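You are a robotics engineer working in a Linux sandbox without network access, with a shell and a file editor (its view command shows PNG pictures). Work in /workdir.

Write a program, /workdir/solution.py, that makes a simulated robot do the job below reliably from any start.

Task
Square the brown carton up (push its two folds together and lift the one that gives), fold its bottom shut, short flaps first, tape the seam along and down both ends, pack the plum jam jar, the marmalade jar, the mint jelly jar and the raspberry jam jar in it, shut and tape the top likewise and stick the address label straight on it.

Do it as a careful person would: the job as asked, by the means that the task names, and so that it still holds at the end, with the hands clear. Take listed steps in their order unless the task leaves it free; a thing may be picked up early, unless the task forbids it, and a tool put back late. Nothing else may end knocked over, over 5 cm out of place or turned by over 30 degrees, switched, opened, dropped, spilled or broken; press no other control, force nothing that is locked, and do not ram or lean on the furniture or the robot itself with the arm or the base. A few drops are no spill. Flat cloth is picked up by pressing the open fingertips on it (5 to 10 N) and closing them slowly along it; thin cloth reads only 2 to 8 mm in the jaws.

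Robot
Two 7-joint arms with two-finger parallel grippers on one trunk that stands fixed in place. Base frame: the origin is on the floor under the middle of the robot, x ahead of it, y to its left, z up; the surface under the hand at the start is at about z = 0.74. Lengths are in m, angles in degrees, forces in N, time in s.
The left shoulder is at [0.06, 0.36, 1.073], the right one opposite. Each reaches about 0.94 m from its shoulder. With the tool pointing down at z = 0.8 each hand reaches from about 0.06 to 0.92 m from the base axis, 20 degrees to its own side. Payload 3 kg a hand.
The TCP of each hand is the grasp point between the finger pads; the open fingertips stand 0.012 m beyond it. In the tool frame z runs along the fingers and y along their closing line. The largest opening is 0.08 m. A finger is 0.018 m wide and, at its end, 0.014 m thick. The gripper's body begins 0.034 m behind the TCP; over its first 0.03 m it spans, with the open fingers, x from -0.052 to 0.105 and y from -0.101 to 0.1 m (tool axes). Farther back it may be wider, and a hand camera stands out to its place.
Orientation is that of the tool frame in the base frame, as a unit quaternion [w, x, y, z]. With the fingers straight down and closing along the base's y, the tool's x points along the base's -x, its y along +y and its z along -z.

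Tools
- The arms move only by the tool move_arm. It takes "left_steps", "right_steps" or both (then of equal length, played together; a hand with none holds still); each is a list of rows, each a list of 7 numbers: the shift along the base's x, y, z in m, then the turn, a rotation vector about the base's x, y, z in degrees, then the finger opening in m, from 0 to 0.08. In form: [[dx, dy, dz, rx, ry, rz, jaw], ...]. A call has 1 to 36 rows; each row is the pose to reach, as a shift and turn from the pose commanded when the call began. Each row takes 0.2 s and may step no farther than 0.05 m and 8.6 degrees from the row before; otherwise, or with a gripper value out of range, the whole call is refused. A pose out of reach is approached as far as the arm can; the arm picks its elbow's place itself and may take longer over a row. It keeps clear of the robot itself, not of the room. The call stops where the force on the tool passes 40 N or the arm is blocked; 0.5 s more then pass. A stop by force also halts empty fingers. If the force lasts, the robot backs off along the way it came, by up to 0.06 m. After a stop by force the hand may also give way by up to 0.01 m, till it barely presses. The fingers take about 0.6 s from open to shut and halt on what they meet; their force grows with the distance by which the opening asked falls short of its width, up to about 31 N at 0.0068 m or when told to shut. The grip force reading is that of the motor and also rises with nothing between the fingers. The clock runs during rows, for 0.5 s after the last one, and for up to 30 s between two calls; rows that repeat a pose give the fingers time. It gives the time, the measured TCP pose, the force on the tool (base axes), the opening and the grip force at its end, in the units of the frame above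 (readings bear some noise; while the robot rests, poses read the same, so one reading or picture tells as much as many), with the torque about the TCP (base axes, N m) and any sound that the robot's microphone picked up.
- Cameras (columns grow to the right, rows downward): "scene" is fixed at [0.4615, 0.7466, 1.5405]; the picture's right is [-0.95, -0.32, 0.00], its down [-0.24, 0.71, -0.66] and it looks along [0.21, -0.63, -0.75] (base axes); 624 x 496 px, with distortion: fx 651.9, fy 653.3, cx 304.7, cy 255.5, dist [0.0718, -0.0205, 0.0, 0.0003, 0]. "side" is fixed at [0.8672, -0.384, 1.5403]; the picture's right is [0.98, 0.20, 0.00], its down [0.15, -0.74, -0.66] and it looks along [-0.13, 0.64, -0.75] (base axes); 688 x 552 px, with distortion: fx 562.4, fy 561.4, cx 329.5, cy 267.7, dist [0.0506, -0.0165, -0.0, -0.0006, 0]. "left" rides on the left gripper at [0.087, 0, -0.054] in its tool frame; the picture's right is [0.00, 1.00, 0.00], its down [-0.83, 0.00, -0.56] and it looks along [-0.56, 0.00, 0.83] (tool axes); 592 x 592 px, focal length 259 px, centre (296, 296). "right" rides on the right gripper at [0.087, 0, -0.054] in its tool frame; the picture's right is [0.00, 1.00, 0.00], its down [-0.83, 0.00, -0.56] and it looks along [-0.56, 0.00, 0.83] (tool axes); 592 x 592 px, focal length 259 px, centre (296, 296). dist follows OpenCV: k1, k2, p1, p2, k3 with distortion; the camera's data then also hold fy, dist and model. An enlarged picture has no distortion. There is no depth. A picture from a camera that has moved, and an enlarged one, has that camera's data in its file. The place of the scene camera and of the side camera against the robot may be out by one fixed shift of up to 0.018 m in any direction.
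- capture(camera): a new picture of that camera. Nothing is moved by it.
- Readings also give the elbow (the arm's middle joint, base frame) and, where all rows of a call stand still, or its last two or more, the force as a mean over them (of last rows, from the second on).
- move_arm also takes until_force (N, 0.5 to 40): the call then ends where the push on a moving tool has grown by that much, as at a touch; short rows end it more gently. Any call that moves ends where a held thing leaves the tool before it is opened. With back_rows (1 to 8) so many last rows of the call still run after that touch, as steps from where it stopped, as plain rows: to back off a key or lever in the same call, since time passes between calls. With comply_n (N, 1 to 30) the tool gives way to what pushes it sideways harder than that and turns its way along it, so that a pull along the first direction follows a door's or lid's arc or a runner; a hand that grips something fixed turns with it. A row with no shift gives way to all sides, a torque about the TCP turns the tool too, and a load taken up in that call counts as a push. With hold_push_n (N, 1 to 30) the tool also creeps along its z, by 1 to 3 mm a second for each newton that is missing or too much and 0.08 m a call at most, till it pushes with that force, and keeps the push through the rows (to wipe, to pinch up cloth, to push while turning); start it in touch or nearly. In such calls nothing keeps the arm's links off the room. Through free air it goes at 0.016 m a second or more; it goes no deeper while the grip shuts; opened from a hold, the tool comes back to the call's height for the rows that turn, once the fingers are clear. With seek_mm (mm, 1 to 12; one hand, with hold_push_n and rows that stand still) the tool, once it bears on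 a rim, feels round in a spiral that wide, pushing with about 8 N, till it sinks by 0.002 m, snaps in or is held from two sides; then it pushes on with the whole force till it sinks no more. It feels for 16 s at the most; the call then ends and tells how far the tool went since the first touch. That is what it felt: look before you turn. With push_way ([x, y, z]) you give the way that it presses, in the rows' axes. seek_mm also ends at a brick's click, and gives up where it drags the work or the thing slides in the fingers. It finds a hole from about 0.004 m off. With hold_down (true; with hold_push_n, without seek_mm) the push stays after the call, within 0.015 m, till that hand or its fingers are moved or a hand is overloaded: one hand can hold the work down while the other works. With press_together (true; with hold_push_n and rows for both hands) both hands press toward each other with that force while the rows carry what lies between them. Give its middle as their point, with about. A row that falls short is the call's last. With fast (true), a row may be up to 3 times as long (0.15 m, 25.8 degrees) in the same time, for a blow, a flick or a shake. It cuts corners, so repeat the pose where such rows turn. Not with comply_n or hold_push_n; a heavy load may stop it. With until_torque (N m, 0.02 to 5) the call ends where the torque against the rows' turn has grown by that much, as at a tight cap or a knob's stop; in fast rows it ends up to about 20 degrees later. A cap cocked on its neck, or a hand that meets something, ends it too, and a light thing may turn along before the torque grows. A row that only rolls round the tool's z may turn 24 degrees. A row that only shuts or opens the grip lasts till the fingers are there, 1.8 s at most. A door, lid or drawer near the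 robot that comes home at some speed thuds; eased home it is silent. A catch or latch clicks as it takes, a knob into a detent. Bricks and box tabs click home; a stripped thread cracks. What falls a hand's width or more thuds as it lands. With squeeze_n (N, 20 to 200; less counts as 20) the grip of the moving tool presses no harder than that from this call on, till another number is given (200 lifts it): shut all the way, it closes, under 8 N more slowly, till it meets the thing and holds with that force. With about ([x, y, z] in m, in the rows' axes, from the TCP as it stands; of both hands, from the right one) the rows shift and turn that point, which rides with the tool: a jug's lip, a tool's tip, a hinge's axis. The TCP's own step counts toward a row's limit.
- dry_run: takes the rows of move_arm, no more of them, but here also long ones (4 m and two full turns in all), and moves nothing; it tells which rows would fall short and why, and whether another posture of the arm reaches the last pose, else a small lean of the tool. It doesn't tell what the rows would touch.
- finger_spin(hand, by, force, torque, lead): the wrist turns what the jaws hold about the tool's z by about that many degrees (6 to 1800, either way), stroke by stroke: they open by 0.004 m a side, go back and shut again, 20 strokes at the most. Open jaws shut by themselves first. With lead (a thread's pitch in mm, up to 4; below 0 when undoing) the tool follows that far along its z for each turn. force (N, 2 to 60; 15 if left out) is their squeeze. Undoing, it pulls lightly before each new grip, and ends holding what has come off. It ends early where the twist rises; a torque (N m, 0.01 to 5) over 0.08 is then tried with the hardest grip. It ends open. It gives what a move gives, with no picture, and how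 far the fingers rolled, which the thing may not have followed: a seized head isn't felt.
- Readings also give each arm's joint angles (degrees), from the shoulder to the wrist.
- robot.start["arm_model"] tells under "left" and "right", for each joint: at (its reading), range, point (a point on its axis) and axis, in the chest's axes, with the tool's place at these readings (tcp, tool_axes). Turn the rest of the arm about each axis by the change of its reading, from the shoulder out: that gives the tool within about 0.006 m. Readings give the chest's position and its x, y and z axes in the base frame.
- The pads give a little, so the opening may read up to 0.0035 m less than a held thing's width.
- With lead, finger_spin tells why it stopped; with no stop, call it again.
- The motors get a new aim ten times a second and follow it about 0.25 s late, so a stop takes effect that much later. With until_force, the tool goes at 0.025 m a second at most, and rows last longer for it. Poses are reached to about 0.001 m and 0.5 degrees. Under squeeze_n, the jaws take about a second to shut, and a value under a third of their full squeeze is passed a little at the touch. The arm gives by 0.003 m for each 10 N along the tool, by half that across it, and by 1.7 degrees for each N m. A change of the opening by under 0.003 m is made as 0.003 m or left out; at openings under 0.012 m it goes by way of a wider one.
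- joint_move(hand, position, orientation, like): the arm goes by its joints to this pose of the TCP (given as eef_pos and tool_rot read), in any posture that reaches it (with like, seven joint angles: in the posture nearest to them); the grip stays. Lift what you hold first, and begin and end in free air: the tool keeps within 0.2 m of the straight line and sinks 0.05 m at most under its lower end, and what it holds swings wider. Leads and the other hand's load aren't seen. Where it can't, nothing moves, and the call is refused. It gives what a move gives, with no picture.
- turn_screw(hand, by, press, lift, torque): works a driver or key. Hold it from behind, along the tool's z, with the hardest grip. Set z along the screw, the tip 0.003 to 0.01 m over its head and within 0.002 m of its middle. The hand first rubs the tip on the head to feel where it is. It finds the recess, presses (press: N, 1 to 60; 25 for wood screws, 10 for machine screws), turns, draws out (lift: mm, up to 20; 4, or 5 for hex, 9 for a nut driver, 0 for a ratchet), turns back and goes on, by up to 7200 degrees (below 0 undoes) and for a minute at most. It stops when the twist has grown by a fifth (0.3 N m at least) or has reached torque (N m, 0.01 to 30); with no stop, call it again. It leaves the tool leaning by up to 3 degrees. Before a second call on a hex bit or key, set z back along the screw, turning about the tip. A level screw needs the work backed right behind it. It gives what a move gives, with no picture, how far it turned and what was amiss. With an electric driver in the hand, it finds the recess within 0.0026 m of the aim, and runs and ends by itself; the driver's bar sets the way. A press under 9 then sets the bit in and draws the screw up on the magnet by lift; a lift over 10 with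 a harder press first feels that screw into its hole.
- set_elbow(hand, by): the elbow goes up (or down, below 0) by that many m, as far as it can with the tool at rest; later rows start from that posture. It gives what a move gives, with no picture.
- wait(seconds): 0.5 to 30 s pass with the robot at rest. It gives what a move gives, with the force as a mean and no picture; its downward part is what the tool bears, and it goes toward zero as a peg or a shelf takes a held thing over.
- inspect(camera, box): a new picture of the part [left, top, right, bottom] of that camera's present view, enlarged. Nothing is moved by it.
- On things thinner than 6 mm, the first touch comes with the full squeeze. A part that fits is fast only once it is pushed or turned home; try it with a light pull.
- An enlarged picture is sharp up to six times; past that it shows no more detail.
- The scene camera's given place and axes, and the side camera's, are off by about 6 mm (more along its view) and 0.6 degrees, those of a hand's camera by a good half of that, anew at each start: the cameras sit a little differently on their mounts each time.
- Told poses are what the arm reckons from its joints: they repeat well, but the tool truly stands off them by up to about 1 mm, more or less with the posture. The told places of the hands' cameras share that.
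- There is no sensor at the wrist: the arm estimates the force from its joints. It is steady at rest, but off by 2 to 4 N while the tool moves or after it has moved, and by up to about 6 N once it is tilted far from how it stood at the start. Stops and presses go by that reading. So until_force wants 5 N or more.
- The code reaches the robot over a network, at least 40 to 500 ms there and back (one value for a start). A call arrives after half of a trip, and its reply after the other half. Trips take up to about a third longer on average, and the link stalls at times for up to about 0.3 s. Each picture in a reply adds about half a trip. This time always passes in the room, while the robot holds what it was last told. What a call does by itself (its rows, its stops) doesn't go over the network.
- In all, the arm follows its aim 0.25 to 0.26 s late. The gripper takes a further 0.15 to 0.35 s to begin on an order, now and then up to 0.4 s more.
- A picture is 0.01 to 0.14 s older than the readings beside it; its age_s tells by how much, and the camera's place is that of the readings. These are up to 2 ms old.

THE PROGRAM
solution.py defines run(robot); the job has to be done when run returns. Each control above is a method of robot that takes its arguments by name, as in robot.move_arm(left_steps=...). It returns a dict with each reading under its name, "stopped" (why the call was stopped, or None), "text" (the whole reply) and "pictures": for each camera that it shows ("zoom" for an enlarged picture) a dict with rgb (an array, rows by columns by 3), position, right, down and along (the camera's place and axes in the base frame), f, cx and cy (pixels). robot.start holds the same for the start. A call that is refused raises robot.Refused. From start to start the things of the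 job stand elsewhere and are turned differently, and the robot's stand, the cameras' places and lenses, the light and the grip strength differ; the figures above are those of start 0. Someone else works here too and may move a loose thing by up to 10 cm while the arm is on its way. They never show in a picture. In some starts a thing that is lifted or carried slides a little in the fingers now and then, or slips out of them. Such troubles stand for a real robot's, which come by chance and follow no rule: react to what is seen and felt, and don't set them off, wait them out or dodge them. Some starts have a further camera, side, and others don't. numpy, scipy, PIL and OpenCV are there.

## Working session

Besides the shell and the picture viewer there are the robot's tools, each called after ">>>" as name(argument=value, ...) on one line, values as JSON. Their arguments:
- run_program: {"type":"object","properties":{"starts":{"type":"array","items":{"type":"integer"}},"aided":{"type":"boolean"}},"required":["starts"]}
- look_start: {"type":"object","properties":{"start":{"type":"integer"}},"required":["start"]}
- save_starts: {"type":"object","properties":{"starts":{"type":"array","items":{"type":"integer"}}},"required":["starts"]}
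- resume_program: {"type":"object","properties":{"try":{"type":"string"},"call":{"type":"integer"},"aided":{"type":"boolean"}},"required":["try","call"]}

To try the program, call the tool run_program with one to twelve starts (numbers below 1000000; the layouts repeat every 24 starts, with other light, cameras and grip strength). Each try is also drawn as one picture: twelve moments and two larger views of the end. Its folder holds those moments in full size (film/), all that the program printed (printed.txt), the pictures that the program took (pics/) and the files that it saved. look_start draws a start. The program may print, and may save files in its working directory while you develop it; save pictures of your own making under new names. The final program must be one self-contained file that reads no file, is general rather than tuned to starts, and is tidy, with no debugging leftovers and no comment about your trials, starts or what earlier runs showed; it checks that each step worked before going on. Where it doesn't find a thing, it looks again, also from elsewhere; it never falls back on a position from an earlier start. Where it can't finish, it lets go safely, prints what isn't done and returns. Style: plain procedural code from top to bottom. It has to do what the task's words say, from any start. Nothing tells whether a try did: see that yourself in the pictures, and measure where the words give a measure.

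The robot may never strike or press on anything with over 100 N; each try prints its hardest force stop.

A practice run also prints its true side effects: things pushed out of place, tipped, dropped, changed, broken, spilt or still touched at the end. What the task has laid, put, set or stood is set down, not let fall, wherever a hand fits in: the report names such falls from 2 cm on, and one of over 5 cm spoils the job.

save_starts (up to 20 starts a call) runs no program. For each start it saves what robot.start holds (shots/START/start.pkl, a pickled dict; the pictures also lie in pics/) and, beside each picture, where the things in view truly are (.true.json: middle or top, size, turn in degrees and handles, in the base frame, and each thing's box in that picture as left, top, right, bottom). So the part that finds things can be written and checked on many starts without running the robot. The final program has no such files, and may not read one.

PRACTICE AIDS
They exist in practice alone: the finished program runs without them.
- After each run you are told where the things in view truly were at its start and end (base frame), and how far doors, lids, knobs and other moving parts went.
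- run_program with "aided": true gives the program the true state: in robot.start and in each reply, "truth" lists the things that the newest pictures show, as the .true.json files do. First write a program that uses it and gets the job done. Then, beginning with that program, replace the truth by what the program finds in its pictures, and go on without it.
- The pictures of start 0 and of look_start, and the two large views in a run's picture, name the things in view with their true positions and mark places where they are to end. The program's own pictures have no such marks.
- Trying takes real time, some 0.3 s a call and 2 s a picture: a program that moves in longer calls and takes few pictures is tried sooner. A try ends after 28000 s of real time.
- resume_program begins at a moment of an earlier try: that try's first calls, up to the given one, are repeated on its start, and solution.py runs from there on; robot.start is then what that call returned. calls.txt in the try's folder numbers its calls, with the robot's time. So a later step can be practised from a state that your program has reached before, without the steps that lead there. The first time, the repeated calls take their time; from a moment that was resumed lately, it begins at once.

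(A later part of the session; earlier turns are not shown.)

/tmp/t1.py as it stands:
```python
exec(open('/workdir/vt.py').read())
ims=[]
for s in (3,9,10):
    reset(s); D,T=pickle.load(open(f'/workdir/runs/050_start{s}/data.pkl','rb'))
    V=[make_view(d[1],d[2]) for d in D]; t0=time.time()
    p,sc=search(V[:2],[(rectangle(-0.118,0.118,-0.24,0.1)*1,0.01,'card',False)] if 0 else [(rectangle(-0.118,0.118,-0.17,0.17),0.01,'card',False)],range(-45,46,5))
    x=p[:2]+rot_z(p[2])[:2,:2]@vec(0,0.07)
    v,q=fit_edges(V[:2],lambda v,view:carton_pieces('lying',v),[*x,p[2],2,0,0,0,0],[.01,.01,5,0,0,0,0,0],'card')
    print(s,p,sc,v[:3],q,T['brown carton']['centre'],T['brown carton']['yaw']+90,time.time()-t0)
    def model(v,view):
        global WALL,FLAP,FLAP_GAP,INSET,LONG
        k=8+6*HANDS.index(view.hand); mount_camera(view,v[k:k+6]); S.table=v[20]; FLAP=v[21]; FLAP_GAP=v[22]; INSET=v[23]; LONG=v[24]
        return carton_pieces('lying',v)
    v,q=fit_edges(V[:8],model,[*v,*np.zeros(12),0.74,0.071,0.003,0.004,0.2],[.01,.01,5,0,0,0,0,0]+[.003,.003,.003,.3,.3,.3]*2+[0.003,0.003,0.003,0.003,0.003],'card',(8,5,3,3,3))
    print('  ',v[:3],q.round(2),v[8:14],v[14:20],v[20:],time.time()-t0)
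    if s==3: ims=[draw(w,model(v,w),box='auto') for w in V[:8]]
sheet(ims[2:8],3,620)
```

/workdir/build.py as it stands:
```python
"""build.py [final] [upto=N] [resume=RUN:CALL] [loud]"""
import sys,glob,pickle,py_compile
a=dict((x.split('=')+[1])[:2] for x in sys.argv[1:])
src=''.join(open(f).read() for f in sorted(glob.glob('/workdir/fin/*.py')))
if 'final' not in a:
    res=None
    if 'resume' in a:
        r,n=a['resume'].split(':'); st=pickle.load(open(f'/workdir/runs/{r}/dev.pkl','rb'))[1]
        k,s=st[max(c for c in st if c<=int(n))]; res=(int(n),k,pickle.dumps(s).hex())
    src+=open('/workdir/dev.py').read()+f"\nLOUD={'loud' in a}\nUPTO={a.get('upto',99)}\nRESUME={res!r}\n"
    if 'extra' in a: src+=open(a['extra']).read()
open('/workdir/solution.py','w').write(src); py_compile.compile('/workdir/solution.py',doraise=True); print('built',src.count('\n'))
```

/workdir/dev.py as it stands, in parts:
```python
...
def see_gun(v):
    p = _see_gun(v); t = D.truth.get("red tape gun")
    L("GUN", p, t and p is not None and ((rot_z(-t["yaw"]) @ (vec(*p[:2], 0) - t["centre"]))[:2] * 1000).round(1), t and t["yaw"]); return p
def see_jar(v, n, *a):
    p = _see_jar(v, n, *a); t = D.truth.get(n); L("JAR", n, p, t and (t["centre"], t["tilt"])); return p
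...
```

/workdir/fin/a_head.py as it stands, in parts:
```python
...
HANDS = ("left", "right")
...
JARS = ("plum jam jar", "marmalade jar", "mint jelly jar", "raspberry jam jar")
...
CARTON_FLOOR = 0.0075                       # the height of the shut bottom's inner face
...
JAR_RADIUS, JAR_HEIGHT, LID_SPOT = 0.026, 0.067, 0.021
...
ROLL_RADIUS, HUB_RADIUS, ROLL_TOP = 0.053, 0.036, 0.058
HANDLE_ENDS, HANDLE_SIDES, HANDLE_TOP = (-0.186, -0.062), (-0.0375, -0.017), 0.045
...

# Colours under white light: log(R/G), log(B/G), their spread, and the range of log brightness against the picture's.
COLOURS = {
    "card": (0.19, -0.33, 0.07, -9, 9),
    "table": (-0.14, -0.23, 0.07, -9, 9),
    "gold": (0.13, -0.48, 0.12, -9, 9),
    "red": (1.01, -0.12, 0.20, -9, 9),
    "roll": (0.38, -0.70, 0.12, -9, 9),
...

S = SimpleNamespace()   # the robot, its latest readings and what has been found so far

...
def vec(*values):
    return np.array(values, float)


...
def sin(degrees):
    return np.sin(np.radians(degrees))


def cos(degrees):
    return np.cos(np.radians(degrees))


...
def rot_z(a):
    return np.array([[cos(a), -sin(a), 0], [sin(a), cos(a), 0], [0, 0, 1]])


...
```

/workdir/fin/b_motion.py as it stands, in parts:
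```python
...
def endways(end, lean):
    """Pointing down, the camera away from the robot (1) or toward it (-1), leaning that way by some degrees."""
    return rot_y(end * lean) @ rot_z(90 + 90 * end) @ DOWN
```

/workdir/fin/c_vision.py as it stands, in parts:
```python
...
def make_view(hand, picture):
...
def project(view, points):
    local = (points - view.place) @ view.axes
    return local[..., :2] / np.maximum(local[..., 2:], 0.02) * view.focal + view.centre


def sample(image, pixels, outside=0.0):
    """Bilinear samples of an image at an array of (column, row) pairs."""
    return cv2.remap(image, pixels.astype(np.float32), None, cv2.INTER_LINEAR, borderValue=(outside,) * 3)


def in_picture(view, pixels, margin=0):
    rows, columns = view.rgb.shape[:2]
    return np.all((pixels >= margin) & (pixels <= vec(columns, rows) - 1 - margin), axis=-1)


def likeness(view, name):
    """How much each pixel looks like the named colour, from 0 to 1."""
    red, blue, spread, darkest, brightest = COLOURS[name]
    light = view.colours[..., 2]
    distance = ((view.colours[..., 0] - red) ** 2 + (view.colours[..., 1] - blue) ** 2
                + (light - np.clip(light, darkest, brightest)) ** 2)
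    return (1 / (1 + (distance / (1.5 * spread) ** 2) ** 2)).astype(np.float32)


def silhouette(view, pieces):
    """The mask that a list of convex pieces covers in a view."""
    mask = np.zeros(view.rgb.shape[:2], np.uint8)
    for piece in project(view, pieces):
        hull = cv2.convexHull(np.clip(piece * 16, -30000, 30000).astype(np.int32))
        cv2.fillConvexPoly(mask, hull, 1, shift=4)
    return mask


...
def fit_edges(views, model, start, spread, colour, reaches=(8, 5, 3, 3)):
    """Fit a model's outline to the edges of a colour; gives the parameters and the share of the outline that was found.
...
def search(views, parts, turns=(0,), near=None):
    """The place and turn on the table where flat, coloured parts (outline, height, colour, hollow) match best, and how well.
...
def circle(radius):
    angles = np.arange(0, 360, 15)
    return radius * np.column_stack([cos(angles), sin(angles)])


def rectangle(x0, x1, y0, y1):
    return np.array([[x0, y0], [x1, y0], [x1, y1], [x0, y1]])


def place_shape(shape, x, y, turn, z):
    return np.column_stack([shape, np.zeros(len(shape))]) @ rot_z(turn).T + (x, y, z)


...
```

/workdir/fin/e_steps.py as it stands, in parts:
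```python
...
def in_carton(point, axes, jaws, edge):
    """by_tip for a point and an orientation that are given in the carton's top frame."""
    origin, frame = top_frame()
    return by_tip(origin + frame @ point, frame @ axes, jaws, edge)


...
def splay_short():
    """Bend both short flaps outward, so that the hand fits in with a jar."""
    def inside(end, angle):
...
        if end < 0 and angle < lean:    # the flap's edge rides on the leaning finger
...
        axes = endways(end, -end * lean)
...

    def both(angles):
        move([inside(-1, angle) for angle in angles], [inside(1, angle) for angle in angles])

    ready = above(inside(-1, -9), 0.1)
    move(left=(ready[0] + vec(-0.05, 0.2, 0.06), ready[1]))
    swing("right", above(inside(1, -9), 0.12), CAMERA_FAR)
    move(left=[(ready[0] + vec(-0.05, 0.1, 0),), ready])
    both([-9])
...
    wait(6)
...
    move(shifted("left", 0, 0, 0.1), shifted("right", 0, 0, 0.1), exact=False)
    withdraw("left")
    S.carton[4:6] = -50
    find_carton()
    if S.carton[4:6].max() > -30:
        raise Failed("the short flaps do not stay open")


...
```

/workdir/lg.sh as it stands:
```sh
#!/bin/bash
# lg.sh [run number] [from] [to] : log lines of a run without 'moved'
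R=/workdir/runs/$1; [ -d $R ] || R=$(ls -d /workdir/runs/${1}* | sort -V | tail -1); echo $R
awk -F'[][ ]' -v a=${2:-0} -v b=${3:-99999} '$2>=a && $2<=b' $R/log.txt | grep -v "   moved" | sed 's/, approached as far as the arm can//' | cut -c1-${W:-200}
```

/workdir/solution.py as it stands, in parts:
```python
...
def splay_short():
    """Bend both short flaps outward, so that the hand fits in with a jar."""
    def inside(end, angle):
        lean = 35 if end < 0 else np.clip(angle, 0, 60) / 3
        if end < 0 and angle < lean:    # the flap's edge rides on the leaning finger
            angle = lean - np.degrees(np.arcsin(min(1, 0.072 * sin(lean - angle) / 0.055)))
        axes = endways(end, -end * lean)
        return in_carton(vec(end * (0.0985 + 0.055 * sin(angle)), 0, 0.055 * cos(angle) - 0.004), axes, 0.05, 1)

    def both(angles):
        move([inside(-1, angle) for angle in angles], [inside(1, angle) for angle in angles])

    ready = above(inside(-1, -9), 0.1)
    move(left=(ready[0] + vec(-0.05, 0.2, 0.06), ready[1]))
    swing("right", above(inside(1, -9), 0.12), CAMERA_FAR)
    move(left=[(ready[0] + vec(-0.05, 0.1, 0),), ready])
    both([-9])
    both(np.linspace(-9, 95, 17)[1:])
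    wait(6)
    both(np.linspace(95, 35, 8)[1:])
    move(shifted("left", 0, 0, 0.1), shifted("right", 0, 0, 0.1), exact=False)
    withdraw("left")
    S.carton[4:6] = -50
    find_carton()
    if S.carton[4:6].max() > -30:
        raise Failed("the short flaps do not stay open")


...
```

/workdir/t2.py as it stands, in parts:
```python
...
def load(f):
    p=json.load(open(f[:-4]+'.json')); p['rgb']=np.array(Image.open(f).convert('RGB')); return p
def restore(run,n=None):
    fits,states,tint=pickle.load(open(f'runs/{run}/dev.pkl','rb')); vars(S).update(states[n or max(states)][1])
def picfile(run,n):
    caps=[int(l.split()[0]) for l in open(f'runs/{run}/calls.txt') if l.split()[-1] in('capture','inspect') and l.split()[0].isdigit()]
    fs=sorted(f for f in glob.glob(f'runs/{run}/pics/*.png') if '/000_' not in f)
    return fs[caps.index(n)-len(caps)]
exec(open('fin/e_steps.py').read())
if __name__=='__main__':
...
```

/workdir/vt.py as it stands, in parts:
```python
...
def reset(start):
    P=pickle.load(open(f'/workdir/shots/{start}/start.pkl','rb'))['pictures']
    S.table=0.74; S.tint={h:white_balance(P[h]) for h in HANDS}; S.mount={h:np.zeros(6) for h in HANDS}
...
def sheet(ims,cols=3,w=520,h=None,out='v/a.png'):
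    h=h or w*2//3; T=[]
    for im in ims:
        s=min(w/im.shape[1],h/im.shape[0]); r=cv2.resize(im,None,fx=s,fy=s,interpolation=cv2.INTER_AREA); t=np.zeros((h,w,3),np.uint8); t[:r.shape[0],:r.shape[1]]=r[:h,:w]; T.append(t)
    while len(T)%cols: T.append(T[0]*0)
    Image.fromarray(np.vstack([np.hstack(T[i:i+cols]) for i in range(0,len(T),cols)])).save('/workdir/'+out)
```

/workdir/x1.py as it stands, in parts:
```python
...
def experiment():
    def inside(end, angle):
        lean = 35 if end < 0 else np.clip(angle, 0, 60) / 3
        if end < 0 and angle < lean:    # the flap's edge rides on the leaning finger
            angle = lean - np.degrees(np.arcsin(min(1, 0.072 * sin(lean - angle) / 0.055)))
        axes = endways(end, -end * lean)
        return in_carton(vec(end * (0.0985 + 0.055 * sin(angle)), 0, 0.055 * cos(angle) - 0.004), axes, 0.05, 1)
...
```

View /workdir/v/a.png

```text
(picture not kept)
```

```bash
cd /workdir && python3 - <<'E'
s=open('fin/e_steps.py').read()
old=s[s.index("        lean = 35 if end < 0 else"):s.index("    def both(angles):")]
new='''        lean, radius = (35, 0.045) if end < 0 else (np.clip(angle, 0, 60) / 3, 0.056)
        if end < 0 and angle < lean:    # the flap's edge rides on the leaning finger
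            angle = lean - np.degrees(np.arcsin(min(0.95, 0.072 * sin(lean - angle) / radius)))
        axes = endways(end, -end * lean)
        return in_carton(vec(end * (0.0985 + radius * sin(angle)), 0, radius * cos(angle) - 0.004), axes, 0.05, 1)

'''
s=s.replace(old,new)
s=s.replace("both(np.linspace(-9, 95, 17)[1:])","both(np.linspace(-9, 93, 27)[1:])").replace("both(np.linspace(95, 35, 8)[1:])","both(np.linspace(93, 35, 8)[1:])")
open('fin/e_steps.py','w').write(s)
E
python3 -c "
import numpy as np
for r in (0.055,0.045,0.048):
  for a in (-9,-4,0,10,20,30):
    t=35-np.degrees(np.arcsin(min(0.95,0.072*np.sin(np.radians(35-a))/r))); tip=r*np.array([np.sin(np.radians(t)),np.cos(np.radians(t))]); e=0.072*np.array([np.sin(np.radians(a)),np.cos(np.radians(a))]); print(r,a,round(t),tip.round(3),'overlap',np.linalg.norm(e-tip).round(3))
"
```

```text
0.055 -9 -30 [-0.028  0.047] overlap 0.029
0.055 -4 -20 [-0.019  0.052] overlap 0.025
0.055 0 -14 [-0.013  0.053] overlap 0.023
0.055 10 1 [0.001 0.055] overlap 0.019
0.055 20 15 [0.014 0.053] overlap 0.018
0.055 30 28 [0.026 0.048] overlap 0.017
0.045 -9 -37 [-0.027  0.036] overlap 0.038
0.045 -4 -37 [-0.027  0.036] overlap 0.042
0.045 0 -32 [-0.024  0.038] overlap 0.041
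0.045 10 -8 [-0.006  0.045] overlap 0.032
0.045 20 11 [0.008 0.044] overlap 0.029
0.045 30 27 [0.02 0.04] overlap 0.027
0.048 -9 -37 [-0.029  0.038] overlap 0.037
0.048 -4 -36 [-0.028  0.039] overlap 0.04
0.048 0 -24 [-0.02   0.044] overlap 0.035
0.048 10 -4 [-0.004  0.048] overlap 0.028
0.048 20 12 [0.01  0.047] overlap 0.025
0.048 30 27 [0.022 0.043] overlap 0.024
```

```bash
cd /workdir && python3 - <<'E'
s=open('fin/e_steps.py').read()
old=s[s.index("        lean, radius = (35, 0.045)"):s.index("    def both(angles):")]
new='''        lean, radius = (35, 0.045) if end < 0 else (np.clip(angle, 0, 60) / 3, 0.056)
        axes, along = endways(end, -end * lean), vec(end * sin(angle), 0, cos(angle))
        riding = end < 0 and angle < lean     # the flap's edge, not its face, meets the leaning finger
        tip = 0.072 * along + (0.072 - radius) * axes[:, 2] if riding else radius * along
        return in_carton(vec(end * 0.0985, 0, -0.004) + tip, axes, 0.05, 1)

'''
s=s.replace(old,new)
open('fin/e_steps.py','w').write(s)
E
cat > x1.py <<'E'
def experiment():
    splay_short()
E
python3 build.py resume=075_start4:186 extra=x1.py; W=200 ./lg.sh 075_start8 200 300 | grep -v -E "side_views|let_go|overviews|park"
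```

```text
built 1560
/workdir/runs/075_start8
[202 503s] FIT standing [0.639 0.037] [-13.  93. -61. -56. -52. -51.] 0.98 T[0.652 0.108 0.79 ] y-13.0 t90 in[0.636, 0.038, 0.748] bbf=90 btf=-52 bw=93 fbf=90 ftf=-52 ltf=-56 lw=87 rtf=-64 rw=87
[203 503s] pack_jar:1283 r[ 0.634 -0.2    1.1  ] F[-1  2  1] w0.0800
[204 505s] pack_jar:1283 r[ 0.456 -0.46   1.099] F[-1  1  1] w0.0800
[205 508s] look_at_jar:1234 l[0.597 0.329 0.977] F[-1 -2  2] w0.0698
[206 511s] look_at_jar:1236 l[0.598 0.33  0.866] F[-1 -1  2] w0.0698
[207 513s] JAR plum jam jar [0.598 0.331] ([0.599, 0.331, 0.773], 0)
[208 513s] lower_jar_in:1265 l[0.598 0.331 0.805] F[-2 -4  2] w0.0698
[209 515s] lower_jar_in:1266 l[0.598 0.331 0.805] F[-1 -4  2] w0.0491 g42
[210 516s] lower_jar_in:1274 l[ 0.663 -0.001  0.836] F[-1 -1  0] w0.0491 g42
[211 521s] lower_jar_in:1276 l[ 0.663 -0.001  0.817] F[ 0 -1  0] w0.0491 g42
[212 523s] lower_jar_in:1277 l[ 0.668 -0.002  0.816] F[-1 -1  1] w0.0706
[213 524s] lower_jar_in:1279 l[ 0.663 -0.001  1.006] F[ 0 -2  1] w0.0702
[218 533s] FIT standing [0.639 0.037] [-13.  93. -62. -56. -52. -51.] 0.98 T[0.652 0.108 0.79 ] y-13.0 t90 in[0.636, 0.038, 0.748] bbf=90 btf=-52 bw=93 fbf=90 ftf=-52 ltf=-56 lw=87 rtf=-64 rw=87
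[218 533s] JAR plum jam jar [ 0.68  -0.005] ([0.679, -0.004, 0.781], 0)
[219 533s] pack_jar:1283 r[ 0.64 -0.2   1.1 ] F[-1  2  0] w0.0800
[220 535s] pack_jar:1283 r[ 0.456 -0.46   1.1  ] F[-1  0  2] w0.0800
[221 538s] look_at_jar:1234 l[0.618 0.438 0.977] F[-1 -3  2] w0.0698
[222 541s] look_at_jar:1236 l[0.617 0.438 0.867] F[-2  0  2] w0.0698
[223 542s] JAR marmalade jar [0.618 0.438] ([0.618, 0.438, 0.773], 0)
[224 542s] lower_jar_in:1265 l[0.617 0.439 0.805] F[-1 -3  2] w0.0698
[225 544s] lower_jar_in:1266 l[0.617 0.439 0.805] F[ 0 -2  2] w0.0491 g42
[226 546s] lower_jar_in:1274 l[0.601 0.013 0.836] F[ 0 -1  1] w0.0491 g42
[227 551s] lower_jar_in:1276 l[0.601 0.014 0.816] F[-2 -3  0] w0.0491 g42
[228 553s] lower_jar_in:1277 l[0.597 0.015 0.817] F[-1 -2  1] w0.0702
[229 554s] lower_jar_in:1279 l[0.601 0.014 1.006] F[ 0 -1  2] w0.0702
[234 563s] FIT standing [0.639 0.037] [-13.  93. -62. -56. -51. -50.] 0.97 T[0.652 0.108 0.79 ] y-13.0 t90 in[0.636, 0.038, 0.748] bbf=90 btf=-52 bw=93 fbf=90 ftf=-52 ltf=-56 lw=87 rtf=-64 rw=87
[234 563s] JAR marmalade jar None ([0.585, 0.017, 0.781], 0)
[240 569s] FIT standing [0.639 0.037] [-13.  93. -62. -56. -52. -50.] 0.97 T[0.652 0.108 0.79 ] y-13.0 t90 in[0.636, 0.038, 0.748] bbf=90 btf=-52 bw=93 fbf=90 ftf=-52 ltf=-56 lw=87 rtf=-64 rw=87
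[241 569s] pack_jar:1283 r[ 0.639 -0.2    1.099] F[0 2 0] w0.0800
[242 571s] pack_jar:1283 r[ 0.456 -0.46   1.1  ] F[-1  1  1] w0.0800
[243 575s] look_at_jar:1234 l[0.617 0.439 0.976] F[-1 -2  2] w0.0698
[244 577s] look_at_jar:1236 l[0.618 0.438 0.866] F[-1 -1  2] w0.0698
[245 579s] JAR marmalade jar None ([0.585, 0.017, 0.781], 0)
[249 585s] JAR marmalade jar None ([0.585, 0.017, 0.781], 0)
[251 587s] JAR marmalade jar None ([0.585, 0.017, 0.781], 0)
[254 591s] JAR marmalade jar None ([0.585, 0.017, 0.781], 0)
[260 599s] FIT standing [0.639 0.037] [-13.  93. -62. -56. -52. -50.] 0.98 T[0.652 0.108 0.79 ] y-13.0 t90 in[0.636, 0.038, 0.748] bbf=90 btf=-52 bw=93 fbf=90 ftf=-52 ltf=-56 lw=87 rtf=-64 rw=87
[261 599s] pack_jar:1283 r[ 0.639 -0.199  1.099] F[1 1 0] w0.0800
[262 601s] pack_jar:1283 r[ 0.456 -0.461  1.1  ] F[-1  0  1] w0.0800
[263 604s] look_at_jar:1234 l[0.617 0.438 0.976] F[ 0 -2  1] w0.0698
[264 606s] look_at_jar:1236 l[0.617 0.439 0.867] F[-1 -2  1] w0.0698
[265 608s] JAR marmalade jar None ([0.585, 0.017, 0.781], 0)
[269 614s] JAR marmalade jar None ([0.585, 0.017, 0.781], 0)
[271 617s] JAR marmalade jar None ([0.585, 0.017, 0.781], 0)
[274 620s] JAR marmalade jar None ([0.585, 0.017, 0.781], 0)
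[280 628s] FIT standing [0.639 0.037] [-13.  93. -62. -56. -52. -51.] 0.97 T[0.652 0.108 0.79 ] y-13.0 t90 in[0.636, 0.038, 0.748] bbf=90 btf=-52 bw=93 fbf=90 ftf=-52 ltf=-56 lw=87 rtf=-64 rw=87
[281 628s] pack_jar:1283 r[ 0.639 -0.2    1.1  ] F[-1  1  0] w0.0800
[282 630s] pack_jar:1283 r[ 0.457 -0.46   1.1  ] F[-3  3  0] w0.0800
[283 633s] look_at_jar:1234 l[0.617 0.439 0.976] F[ 0 -2  0] w0.0698
[284 636s] look_at_jar:1236 l[0.618 0.438 0.867] F[-2 -2  1] w0.0698
[285 637s] JAR marmalade jar None ([0.585, 0.017, 0.781], 0)
[289 644s] JAR marmalade jar None ([0.585, 0.017, 0.781], 0)
[291 646s] JAR marmalade jar None ([0.585, 0.017, 0.781], 0)
[294 650s] JAR marmalade jar None ([0.585, 0.017, 0.781], 0)
[300 657s] FIT standing [0.639 0.037] [-13.  93. -62. -56. -52. -50.] 0.97 T[0.652 0.108 0.79 ] y-13.0 t90 in[0.636, 0.038, 0.748] bbf=90 btf=-52 bw=93 fbf=90 ftf=-52 ltf=-56 lw=87 rtf=-64 rw=87
```

>>> resume_program(try="075_start4", call=186, aided=true)

```text
start 4: the program ran to its end; ended at 492 s after 16 calls; force stops 0; side effects: none; picture: runs/084_start4/film.png
truly, at the start (base frame, m): brown carton middle [0.665, 0.106, 0.742], turned -73.0 degrees; plum jam jar middle [0.612, 0.321, 0.773], turned -81.0 degrees; brown carton inside top [0.625, 0.093, 0.813], turned -73.0 degrees; marmalade jar middle [0.612, 0.409, 0.773], turned -108.0 degrees; mint jelly jar middle [0.712, 0.279, 0.773], turned -79.0 degrees; raspberry jam jar middle [0.719, 0.43, 0.773], turned -84.0 degrees; address label middle [0.825, 0.388, 0.815], turned -116.0 degrees; brown carton back wall middle [0.706, -0.028, 0.751], turned to 178.0 degrees (shut 90.0, open 0.0); brown carton back bottom flap middle [0.626, -0.053, 0.751], turned to 0.0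 degrees (shut 90.0, open 0.0); brown carton right wall middle [0.715, -0.057, 0.744], turned to 2.0 degrees (shut 90.0, open 0.0); brown carton right bottom flap middle [0.639, -0.081, 0.744], turned to -0.0 degrees (shut 90.0, open 0.0); brown carton back top flap middle [0.786, -0.003, 0.751], turned to 0.0 degrees (shut 90.0, open 0.0); brown carton front bottom flap middle [0.585, 0.081, 0.742], turned to 0.0 degrees (shut 90.0, open 0.0); brown carton left wall middle [0.656, 0.134, 0.748], turned to 2.0 degrees (shut 90.0, open 0.0); brown carton left bottom flap middle [0.58, 0.111, 0.748], turned to 0.0 degrees (shut 90.0, open 0.0); brown carton right top flap middle [0.791, -0.033, 0.744], turned to -0.0 degrees (shut 90.0, open 0.0)
truly, at the end (base frame, m): brown carton middle [0.66, 0.094, 0.79], turned -12.0 degrees; plum jam jar middle [0.612, 0.321, 0.773], turned -81.0 degrees; brown carton inside top [0.644, 0.024, 0.748], turned -12.0 degrees; marmalade jar middle [0.612, 0.409, 0.773], turned -108.0 degrees; mint jelly jar middle [0.712, 0.279, 0.773], turned -79.0 degrees; raspberry jam jar middle [0.719, 0.43, 0.773], turned -84.0 degrees; address label middle [0.825, 0.388, 0.815], turned -116.0 degrees; brown carton back top flap middle [0.629, -0.074, 0.86], turned to -51.6 degrees (shut 90.0, open 0.0); brown carton front top flap middle [0.666, 0.122, 0.86], turned to -52.1 degrees (shut 90.0, open 0.0); brown carton left top flap middle [0.519, 0.05, 0.855], turned to -53.9 degrees (shut 90.0, open 0.0); brown carton right top flap middle [0.777, -0.004, 0.852], turned to -60.0 degrees (shut 90.0, open 0.0); brown carton back wall middle [0.635, -0.047, 0.79], turned to 92.7 degrees (shut 90.0, open 0.0); brown carton left wall middle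 [0.548, 0.045, 0.79], turned to 87.3 degrees (shut 90.0, open 0.0); brown carton right wall middle [0.747, 0.002, 0.79], turned to 87.3 degrees (shut 90.0, open 0.0); brown carton back bottom flap middle [0.643, -0.012, 0.742], turned to 90.2 degrees (shut 90.0, open 0.0); brown carton front bottom flap middle [0.652, 0.06, 0.742], turned to 90.2 degrees (shut 90.0, open 0.0)
truly, parts that move: brown carton back wall turns from 90 (shut) to 0 (open) degrees: 178 at the start, 45.9 to 178 on the way, 92.7 at the end; brown carton back bottom flap turns from 90 (shut) to 0 (open) degrees: 0 at the start, -88.6 to 90.4 on the way, 90.2 at the end; brown carton right wall turns from 90 (shut) to 0 (open) degrees: 2 at the start, 2 to 134.1 on the way, 87.3 at the end; brown carton right bottom flap turns from 90 (shut) to 0 (open) degrees: -0 at the start, -0.8 to 111.3 on the way, 89.9 at the end; brown carton back top flap turns from 90 (shut) to 0 (open) degrees: 0 at the start, -89.4 to 1.6 on the way, -51.6 at the end; brown carton front bottom flap turns from 90 (shut) to 0 (open) degrees: 0 at the start, -90.2 to 90.3 on the way, 90.2 at the end; brown carton left wall turns from 90 (shut) to 0 (open) degrees: 2 at the start, 2 to 134.1 on the way, 87.3 at the end; brown carton left bottom flap turns from 90 (shut) to 0 (open) degrees: 0 at the start, 0 to 112.6 on the way, 89.9 at the end
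[195] splay_short:877 left hand out of reach: row 3 (row 3: the arm would meet the other arm; short by 0.014 m and 0.0 degrees)
[202 491s] END
```

```bash
cd /workdir && W=200 ./lg.sh 084 180 300 | grep -v side_views
```

```text
/workdir/runs/084_start4
[187 452s] splay_short:869 l[0.518 0.241 1.058] F[0 0 0] w0.0798
[188 455s] splay_short:870 r[0.718 0.014 1.021] F[-2 -2  0] w0.0800 q[  28   44    2   61   -1   76 -140]
[189 457s] splay_short:871 l[0.568 0.041 0.998] F[0 0 0] w0.0498
[190 459s] splay_short:872 l[0.568 0.04  0.898] F[ 0  0 -1] w0.0498 r[0.717 0.013 0.902] F[-2  2  0] w0.0500
[191 461s] splay_short:873 l[0.496 0.052 0.847] F[-1  0  2] w0.0498 r[0.78  0.003 0.845] F[3 3 7] w0.0500
[193 474s] splay_short:875 l[0.516 0.049 0.886] F[-1  1 -1] w0.0498 r[0.756 0.007 0.891] F[-2  1 -2] w0.0500
[194 476s] splay_short:876 l[0.516 0.049 0.986] F[-2  1 -2] w0.0498 r[0.756 0.006 0.991] F[-1  2 -1] w0.0500
[195 477s] splay_short:877 l[0.516 0.049 1.086] F[-2  2 -1] w0.0498 left hand out of reach: row 3 (row 3: the arm would meet the other arm; short by 0.014 m and 0.0 degrees)
[196 478s] splay_short:877 l[0.516 0.199 1.1  ] F[-2  0 -1] w0.0498
[202 491s] FIT standing [0.647 0.023] [-12.  93. -58. -53. -51. -52.] 0.95 T[0.66  0.094 0.79 ] y-12.0 t90 in[0.644, 0.024, 0.748] bbf=90 btf=-52 bw=93 fbf=90 ftf=-52 ltf=-54 lw=87 rtf=-60 rw=87
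[202 491s] END
```

```bash
cd /workdir && cat vt.py | head -40 && cat > t7.py <<'E'
from t2 import *
run='075_start8'; restore(run,234)
vs=[make_view(h,load(picfile(run,n))) for h,n in (('left',233),('right',234))]
name='marmalade jar'; h=CARTON_FLOOR+JAR_HEIGHT
print(search(vs,[(circle(LID_SPOT-0.004),h,name,False),(circle(LID_SPOT+0.003),h,'gold',True)],near=S.carton[:2]))
ims=[]
for v in vs:
    p=project(v,vec(0.585,0.017,S.table+h)).astype(int); print(p,v.colours[p[1],p[0]])
    def model(values, view): return place_shape(circle(LID_SPOT), *values, 0, S.table + h)[None]
    print(fit_edges([v],model,vec(0.585,0.017),[0.005,0.005],name))
    ims.append(v.rgb[p[1]-60:p[1]+60,p[0]-80:p[0]+80].astype(np.uint8))
print(fit_edges(vs,model,vec(0.585,0.017),[0.005,0.005],name))
sheet(ims,2,640,480)
E
python3 t7.py
```

```text
import pickle,numpy as np,cv2,time,json,sys
from PIL import Image
np.set_printoptions(precision=4,suppress=True,linewidth=170)
exec(open('/workdir/fin/a_head.py').read()); [exec(open(f'/workdir/fin/{n}.py').read(),globals()) for n in('b_motion','c_vision','d_find')]
def reset(start):
    P=pickle.load(open(f'/workdir/shots/{start}/start.pkl','rb'))['pictures']
    S.table=0.74; S.tint={h:white_balance(P[h]) for h in HANDS}; S.mount={h:np.zeros(6) for h in HANDS}
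def draw(view,pieces,k=2,box=None,all_edges=False):
    im=cv2.resize(view.rgb.astype(np.uint8),None,fx=k,fy=k,interpolation=cv2.INTER_CUBIC)
    if pieces is not None:
        w,n,p=outline(view,pieces)
        for q in p: cv2.circle(im,tuple(np.int32(((q+0.5)*k-0.5)*16)),16,(0,0,255),-1,shift=4)
        if box=='auto' and len(p):
            a=np.maximum(p.min(0)-25,0)*k; b=(p.max(0)+25)*k; im=im[int(a[1]):int(b[1]),int(a[0]):int(b[0])]
    return im
def sheet(ims,cols=3,w=520,h=None,out='v/a.png'):
    h=h or w*2//3; T=[]
    for im in ims:
        s=min(w/im.shape[1],h/im.shape[0]); r=cv2.resize(im,None,fx=s,fy=s,interpolation=cv2.INTER_AREA); t=np.zeros((h,w,3),np.uint8); t[:r.shape[0],:r.shape[1]]=r[:h,:w]; T.append(t)
    while len(T)%cols: T.append(T[0]*0)
    Image.fromarray(np.vstack([np.hstack(T[i:i+cols]) for i in range(0,len(T),cols)])).save('/workdir/'+out)
(array([0.588, 0.016, 0.   ]), 0.23769442737102509)
[261 260] [ 0.6736 -1.2605 -0.1727]
(array([0.5845, 0.0175]), np.float64(0.8333333333333334))
[331 243] [ 0.6956 -1.2704 -0.2071]
(array([0.5849, 0.0173]), np.float64(0.875))
(array([0.5848, 0.0174]), np.float64(0.875))
```

>>> save_starts(starts=[100,101,102,103,104,105,106,107,108,109,110,111,112,113,114,115,116,117,118,119])

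```text
shots/100: start.pkl, pics/000_scene.true.json, pics/000_right.true.json, pics/000_left.true.json, pics/000_side.true.json
shots/101: start.pkl, pics/000_scene.true.json, pics/000_right.true.json, pics/000_left.true.json, pics/000_side.true.json
shots/102: start.pkl, pics/000_scene.true.json, pics/000_right.true.json, pics/000_left.true.json, pics/000_side.true.json
shots/103: start.pkl, pics/000_scene.true.json, pics/000_right.true.json, pics/000_left.true.json, pics/000_side.true.json
shots/104: start.pkl, pics/000_scene.true.json, pics/000_right.true.json, pics/000_left.true.json, pics/000_side.true.json
shots/105: start.pkl, pics/000_scene.true.json, pics/000_right.true.json, pics/000_left.true.json, pics/000_side.true.json
shots/106: start.pkl, pics/000_scene.true.json, pics/000_right.true.json, pics/000_left.true.json, pics/000_side.true.json
shots/107: start.pkl, pics/000_scene.true.json, pics/000_right.true.json, pics/000_left.true.json, pics/000_side.true.json
shots/108: start.pkl, pics/000_scene.true.json, pics/000_right.true.json, pics/000_left.true.json, pics/000_side.true.json
shots/109: start.pkl, pics/000_scene.true.json, pics/000_right.true.json, pics/000_left.true.json, pics/000_side.true.json
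shots/110: start.pkl, pics/000_scene.true.json, pics/000_right.true.json, pics/000_left.true.json, pics/000_side.true.json
shots/111: start.pkl, pics/000_scene.true.json, pics/000_right.true.json, pics/000_left.true.json, pics/000_side.true.json
shots/112: start.pkl, pics/000_scene.true.json, pics/000_right.true.json, pics/000_left.true.json, pics/000_side.true.json
shots/113: start.pkl, pics/000_scene.true.json, pics/000_right.true.json, pics/000_left.true.json, pics/000_side.true.json
shots/114: start.pkl, pics/000_scene.true.json, pics/000_right.true.json, pics/000_left.true.json, pics/000_side.true.json
shots/115: start.pkl, pics/000_scene.true.json, pics/000_right.true.json, pics/000_left.true.json, pics/000_side.true.json
shots/116: start.pkl, pics/000_scene.true.json, pics/000_right.true.json, pics/000_left.true.json, pics/000_side.true.json
shots/117: start.pkl, pics/000_scene.true.json, pics/000_right.true.json, pics/000_left.true.json, pics/000_side.true.json
shots/118: start.pkl, pics/000_scene.true.json, pics/000_right.true.json, pics/000_left.true.json, pics/000_side.true.json
shots/119: start.pkl, pics/000_scene.true.json, pics/000_right.true.json, pics/000_left.true.json, pics/000_side.true.json
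```

```bash
cd /workdir && ls shots | wc -l; ls shots/100 shots/100/pics; python3 -c "
import json,glob
f=glob.glob('shots/100/pics/*left*.true.json')[0]; d=json.load(open(f)); print(str(d)[:900])"; cat t1.py | head -40
```

```text
44
shots/100:
pics
start.pkl

shots/100/pics:
000_left.json
000_left.png
000_left.true.json
000_right.json
000_right.png
000_right.true.json
000_scene.json
000_scene.png
000_scene.true.json
000_side.json
000_side.png
000_side.true.json
{'time_s': 0.0, 'things': [{'name': 'brown carton', 'centre': [0.665, 0.106, 0.742], 'size': [0.2, 0.096, 0.004], 'yaw': -73.0, 'tilt': 0, 'foot_top_z': [0.74, 0.743], 'box': [97, 324, 205, 365]}, {'name': 'plum jam jar', 'centre': [0.612, 0.321, 0.773], 'size': [0.052, 0.052, 0.067], 'yaw': -81.0, 'tilt': 0, 'foot_top_z': [0.74, 0.807], 'box': [238, 323, 277, 377]}, {'name': 'brown carton inside', 'top': [0.625, 0.093, 0.813], 'size': [0.188, 0.128], 'yaw': -73.0}, {'name': 'marmalade jar', 'centre': [0.612, 0.409, 0.773], 'size': [0.052, 0.052, 0.067], 'yaw': -108.0, 'tilt': 0, 'foot_top_z': [0.74, 0.807], 'box': [299, 323, 335, 377]}, {'name': 'mint jelly jar', 'centre': [0.711, 0.279, 0.773], 'size': [0.052, 0.052, 0.067], 'yaw': -79.0, 'tilt': 0, 'foot_top_z': [0.74, 0.807], 'box': [220, 366, 256, 416]}, {'name': 'raspberry jam jar', 'centre': [0.719, 0.43, 0.773], 'size': [0.052, 0
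import pickle, numpy as np, cv2
exec(open('fin/a_head.py').read()+open('fin/c_vision.py').read())
for r in ('070','071'):
    data,mount,tint=pickle.load(open(f'runs/{r}_start0/data.pkl','rb'))
    for tag,ahead,dz,tilt,pic,p,R,t in data:
        if tilt==0: continue
        c=np.median(log_colours(pic['rgb'][:400,280:312]),axis=1)-tint['right']
        print(r,tag,ahead,dz,tilt,t['tilt'],c[::40,0].round(1))
```

```bash
cd /workdir && cat > t8.py <<'E'
from t2 import *
import os
rows={}
def add(tag,v,things):
    for t in things:
        n=t['name']
        pts={}
        if n in JARS and t['tilt']==0:
            c=np.array(t['centre']); pts[n]=place_shape(circle(0.008),*c[:2],0,c[2]+0.0335); pts['gold']=place_shape(circle(0.0238),*c[:2],0,c[2]+0.0335)
        if n=='red tape gun' and t['tilt']==0 and t['centre'][2]<0.775:
            c=np.array(t['centre'])+rot_z(t['yaw'])@vec(0.034,0.010,0)
            pts['red']=place_shape(circle(0.02),*c[:2],0,0.798); pts['roll']=place_shape(circle(0.045),*c[:2],0,0.798)
        if n=='brown carton' and t['centre'][2]<0.75:
            pts['card']=place_shape(circle(0.03),*t['centre'][:2],0,0.752)
        for k,P in pts.items():
            px=project(v,P)
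            if in_picture(v,px,3).all(): rows.setdefault(k,[]).append((tag,np.median(sample(v.colours,px[None])[0],axis=0)))
for s in sorted(map(int,os.listdir('shots'))):
    reset(s)
    for h in HANDS:
        v=make_view(h,load(f'shots/{s}/pics/000_{h}.png')); add(f'{s}{h[0]}',v,json.load(open(f'shots/{s}/pics/000_{h}.true.json'))['things'])
for run in sorted(glob.glob('runs/07[45]_*')):
    run=run[5:]; fits,states,tint=pickle.load(open(f'runs/{run}/dev.pkl','rb')); restore(run)
    for f in fits:
        if f['attitude']=='lying' or (f['other']==90 and f['fit'][4]<-30):
            for h,n in zip(f['hands'],f['pics']):
                try: v=make_view(h,load(picfile(run,n)))
                except Exception as e: continue
                add(run[9:]+h[0]+('*' if f['other'] else '+'),v,f['truth'].values())
pickle.dump(rows,open('cols.pkl','wb'))
import matplotlib
E
python3 t8.py 2>&1 | tail -1; cat > t9.py <<'E'
from t2 import *
rows=pickle.load(open('cols.pkl','rb'))
im=np.full((1000,1100,3),255,np.uint8); f=lambda c:(int((c[0]+0.9)*400),int((0.6-c[1])*450))
pal=[(200,0,200),(255,128,0),(0,160,0),(255,0,0),(0,0,0),(0,0,255),(0,200,200),(120,80,0),(128,128,128)]
for (k,r),col in zip(rows.items(),pal):
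    A=np.array([c for _,c in r]); print(k,len(A),np.percentile(A,[2,50,98],axis=0).round(2).tolist())
    for c in A: cv2.circle(im,f(c),2,col,-1)
    cv2.circle(im,f(COLOURS[k]),int(1.5*COLOURS[k][2]*425),col,1); cv2.putText(im,k,f(COLOURS[k]),0,0.6,col,2)
cv2.circle(im,f((0,0)),6,(0,0,0),1)
Image.fromarray(im).save('v/a.png')
E
python3 t9.py
```

```text
ModuleNotFoundError: No module named 'matplotlib'
card 172 [[0.18, -0.36, -0.21], [0.19, -0.34, -0.01], [0.21, -0.32, 0.11]]
mint jelly jar 157 [[-0.53, -0.83, -0.13], [-0.49, -0.77, -0.06], [-0.39, -0.69, 0.09]]
gold 576 [[-0.08, -0.68, -0.46], [0.15, -0.39, -0.14], [0.27, -0.24, 0.05]]
plum jam jar 200 [[0.45, 0.12, -1.13], [0.58, 0.3, -1.0], [0.71, 0.38, -0.81]]
marmalade jar 167 [[0.54, -1.3, -0.29], [0.65, -0.91, -0.21], [0.7, -0.63, -0.05]]
raspberry jam jar 118 [[0.94, -0.07, -1.12], [1.06, 0.04, -0.93], [1.28, 0.15, -0.73]]
red 59 [[0.87, -0.13, -0.73], [0.94, -0.12, -0.65], [1.04, -0.1, -0.49]]
roll 44 [[0.29, -0.73, -0.08], [0.33, -0.53, -0.01], [0.37, -0.43, 0.09]]
```

View /workdir/v/a.png

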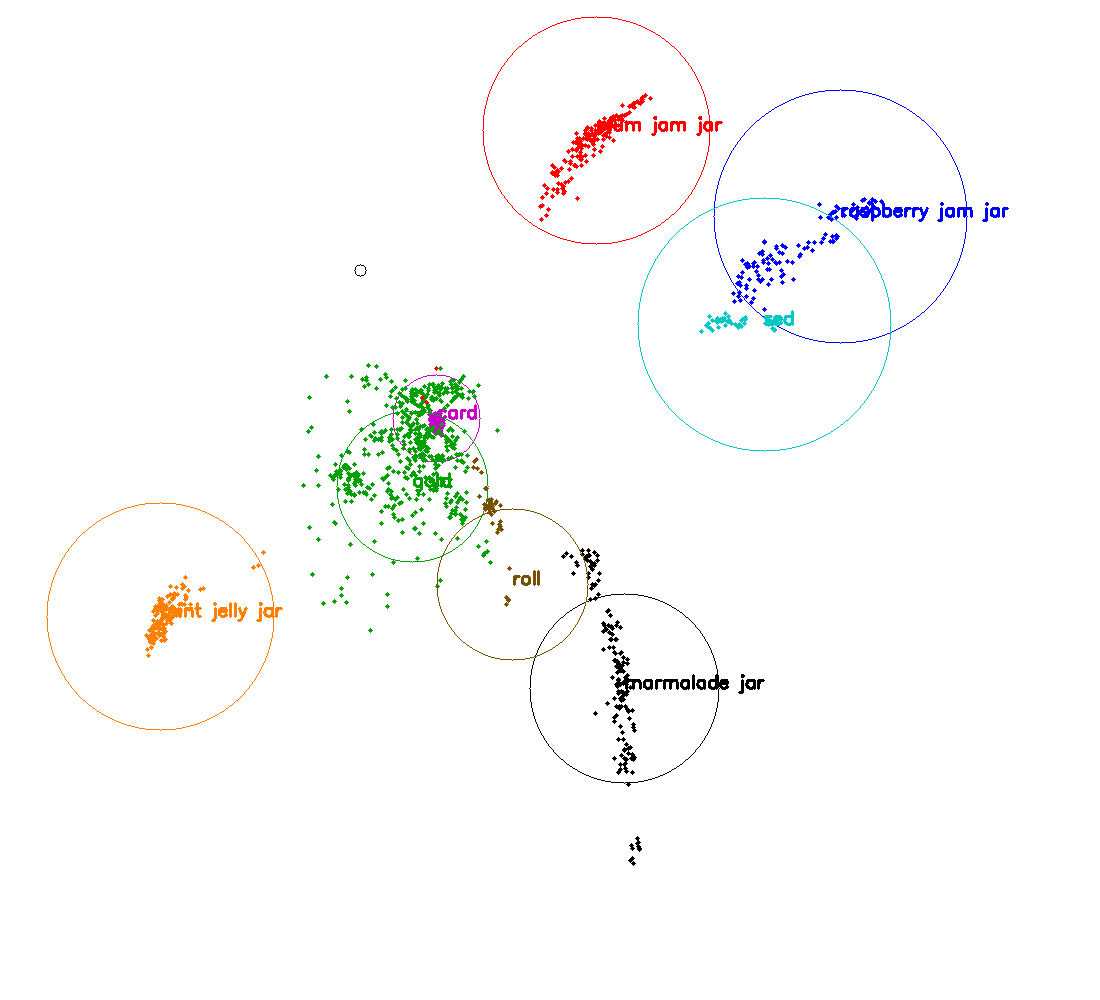

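```bash
cd /workdir && cat > reg.py <<'E'
"""regression of see_jar / see_gun on stored runs"""
from t2 import *
import re,sys
from multiprocessing import Pool
def job(run):
    out=[]; fits,states,tint=pickle.load(open(f'runs/{run}/dev.pkl','rb'))
    caps={int(l.split()[0]) for l in open(f'runs/{run}/calls.txt') if l.split()[-1]=='capture' and l.split()[0].isdigit()}
    lastfit=-1; seen=0
    for l in open(f'runs/{run}/log.txt'):
        m=re.match(r'\[(\d+) \d+s\] (JAR|GUN|FIT) (.*)',l)
        if not m: continue
        n=int(m[1])
        if m[2]=='FIT': lastfit=n; continue
        if run=='075_start8' and n>240 or run=='074_start6' and n>315: break
        vars(S).update(states[max(k for k in states if k<=n)][1])
        ns=[n-1,n] if n-1 in caps else [n]; fs=[picfile(run,k) for k in ns]
        vs=[make_view('left' if 'left' in f else 'right',load(f)) for f in fs]
        if m[2]=='JAR':
            name=re.match(r'(.*? jar)',m[3])[1]; t=re.search(r'\(\[(.*?)\]',m[3])
            if not t: continue
            t=np.array(eval(t[1])); floor=CARTON_FLOOR if lastfit==n else 0
            near=S.carton[:2] if floor else None
            sc=search(vs,[(circle(LID_SPOT-0.004),floor+JAR_HEIGHT,name,False),(circle(LID_SPOT+0.003),floor+JAR_HEIGHT,'gold',True)],near=near)[1]
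            p=see_jar(vs,name,floor,near)
            out.append((name[:5]+(' in' if floor else ' far' if len(vs)==2 else ' near'),run,n,sc,None if p is None else np.linalg.norm(p-t[:2])*1000))
        else:
            o=re.match(r'\[(.*?)\]',m[3])
            if not o: continue
            o=np.array(o[1].split(),float); p=see_gun(vs)
            sc=search(vs,[(circle(HUB_RADIUS-0.004),ROLL_TOP,'red',False),(circle(ROLL_RADIUS-0.008),ROLL_TOP,'roll',True),(rectangle(*HANDLE_ENDS,*HANDLE_SIDES),HANDLE_TOP,'red',False)],[o[2]])[1]
            out.append(('gun'+(' far' if len(vs)==2 else ' near'),run,n,sc,None if p is None else np.linalg.norm(p[:2]-o[:2])*1000))
    return out
with Pool(2) as P: R=sum(P.map(job,[r[5:] for r in sorted(glob.glob(sys.argv[1] if len(sys.argv)>1 else 'runs/07[45]_*'))]),[])
for k in sorted({r[0] for r in R}):
    r=[x for x in R if x[0]==k]; e=[x[4] for x in r if x[4] is not None]
    print(f"{k:12s} n={len(r):3d} score min {min(x[3] for x in r):.2f} med {np.median([x[3] for x in r]):.2f} err med {np.median(e):.1f} max {max(e):.1f} miss",[(x[1][4:],x[2]) for x in r if x[4] is None])
E
time python3 reg.py
python3 - <<'E'
s=open('/workdir/fin/a_head.py').read()
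a=s.index('# Colours under white'); b=s.index('S = SimpleNamespace')
s=s[:a]+'''# Colours under white light: the ranges of log(R/G), of log(B/G) and of log brightness against the picture's, and a tolerance.
ANY = (-9, 9)
COLOURS = {
    "card": ((0.19, 0.19), (-0.33, -0.33), ANY, 0.105),
    "table": ((-0.14, -0.14), (-0.23, -0.23), ANY, 0.105),
    "gold": ((0.10, 0.16), (-0.52, -0.44), ANY, 0.17),
    "red": ((0.95, 1.05), (-0.12, -0.12), ANY, 0.27),
    "roll": ((0.35, 0.38), (-0.75, -0.58), ANY, 0.16),
    "paper": ((0.0, 0.0), (-0.04, -0.04), (0.1, 9), 0.105),
    "feeder": ((-0.04, -0.04), (0.06, 0.06), (-9, -0.45), 0.15),
    "plum jam jar": ((0.53, 0.66), (0.23, 0.36), ANY, 0.22),
    "marmalade jar": ((0.61, 0.69), (-1.3, -0.78), ANY, 0.18),
    "mint jelly jar": ((-0.52, -0.47), (-0.82, -0.74), ANY, 0.24),
    "raspberry jam jar": ((1.05, 1.28), (0.04, 0.15), ANY, 0.25),
}

'''+s[b:]
open('/workdir/fin/a_head.py','w').write(s)
s=open('/workdir/fin/c_vision.py').read()
a=s.index('    red, blue, spread, darkest'); b=s.index('def silhouette')
s=s[:a]+'''    *ranges, tolerance = COLOURS[name]
    off = view.colours - np.clip(view.colours, *np.float32(ranges).T)
    return 1 / (1 + (np.sum(off ** 2, axis=2) / np.float32(tolerance ** 2)) ** 2)


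'''+s[b:]
open('/workdir/fin/c_vision.py','w').write(s)
E
echo; python3 reg.py
```

```text
gun far      n= 10 score min 0.72 med 0.83 err med 0.4 max 0.5 miss []
gun near     n= 38 score min 0.41 med 0.72 err med 0.5 max 0.6 miss []
marma far    n= 10 score min 0.45 med 0.70 err med 2.2 max 9.5 miss []
marma in     n=  7 score min 0.24 med 0.76 err med 0.4 max 1.6 miss [('start8', 234)]
marma near   n=  7 score min 0.48 med 0.58 err med 1.0 max 2.0 miss []
mint  far    n= 10 score min 0.46 med 0.56 err med 1.5 max 9.5 miss []
mint  in     n=  6 score min 0.82 med 0.88 err med 0.7 max 1.0 miss []
mint  near   n=  8 score min 0.56 med 0.64 err med 1.0 max 1.9 miss []
plum  far    n= 10 score min 0.61 med 0.72 err med 2.0 max 9.4 miss []
plum  in     n=  7 score min 0.71 med 0.80 err med 0.8 max 1.1 miss []
plum  near   n=  7 score min 0.58 med 0.63 err med 0.7 max 1.0 miss []
raspb far    n= 10 score min 0.50 med 0.59 err med 2.0 max 9.3 miss []
raspb in     n=  6 score min 0.67 med 0.72 err med 0.9 max 1.1 miss []
raspb near   n=  6 score min 0.67 med 0.71 err med 0.9 max 1.9 miss []

gun far      n= 10 score min 0.74 med 0.85 err med 0.4 max 0.8 miss []
gun near     n= 38 score min 0.55 med 0.73 err med 0.5 max 0.8 miss []
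marma far    n= 10 score min 0.69 med 0.83 err med 2.2 max 9.5 miss []
marma in     n=  7 score min 0.75 med 0.89 err med 0.4 max 1.6 miss []
marma near   n=  7 score min 0.57 med 0.67 err med 1.0 max 2.1 miss []
mint  far    n= 10 score min 0.60 med 0.68 err med 1.5 max 9.5 miss []
mint  in     n=  6 score min 0.89 med 0.93 err med 0.7 max 1.0 miss []
mint  near   n=  8 score min 0.61 med 0.71 err med 1.0 max 1.9 miss []
plum  far    n= 10 score min 0.75 med 0.83 err med 2.0 max 9.4 miss []
plum  in     n=  7 score min 0.83 med 0.89 err med 1.0 max 1.2 miss []
plum  near   n=  7 score min 0.66 med 0.69 err med 0.7 max 1.0 miss []
raspb far    n= 10 score min 0.65 med 0.71 err med 2.0 max 9.3 miss []
raspb in     n=  6 score min 0.79 med 0.83 err med 0.8 max 1.0 miss []
raspb near   n=  6 score min 0.74 med 0.79 err med 0.9 max 1.9 miss []
real	0m24.547s
user	0m41.008s
sys	0m0.481s
```

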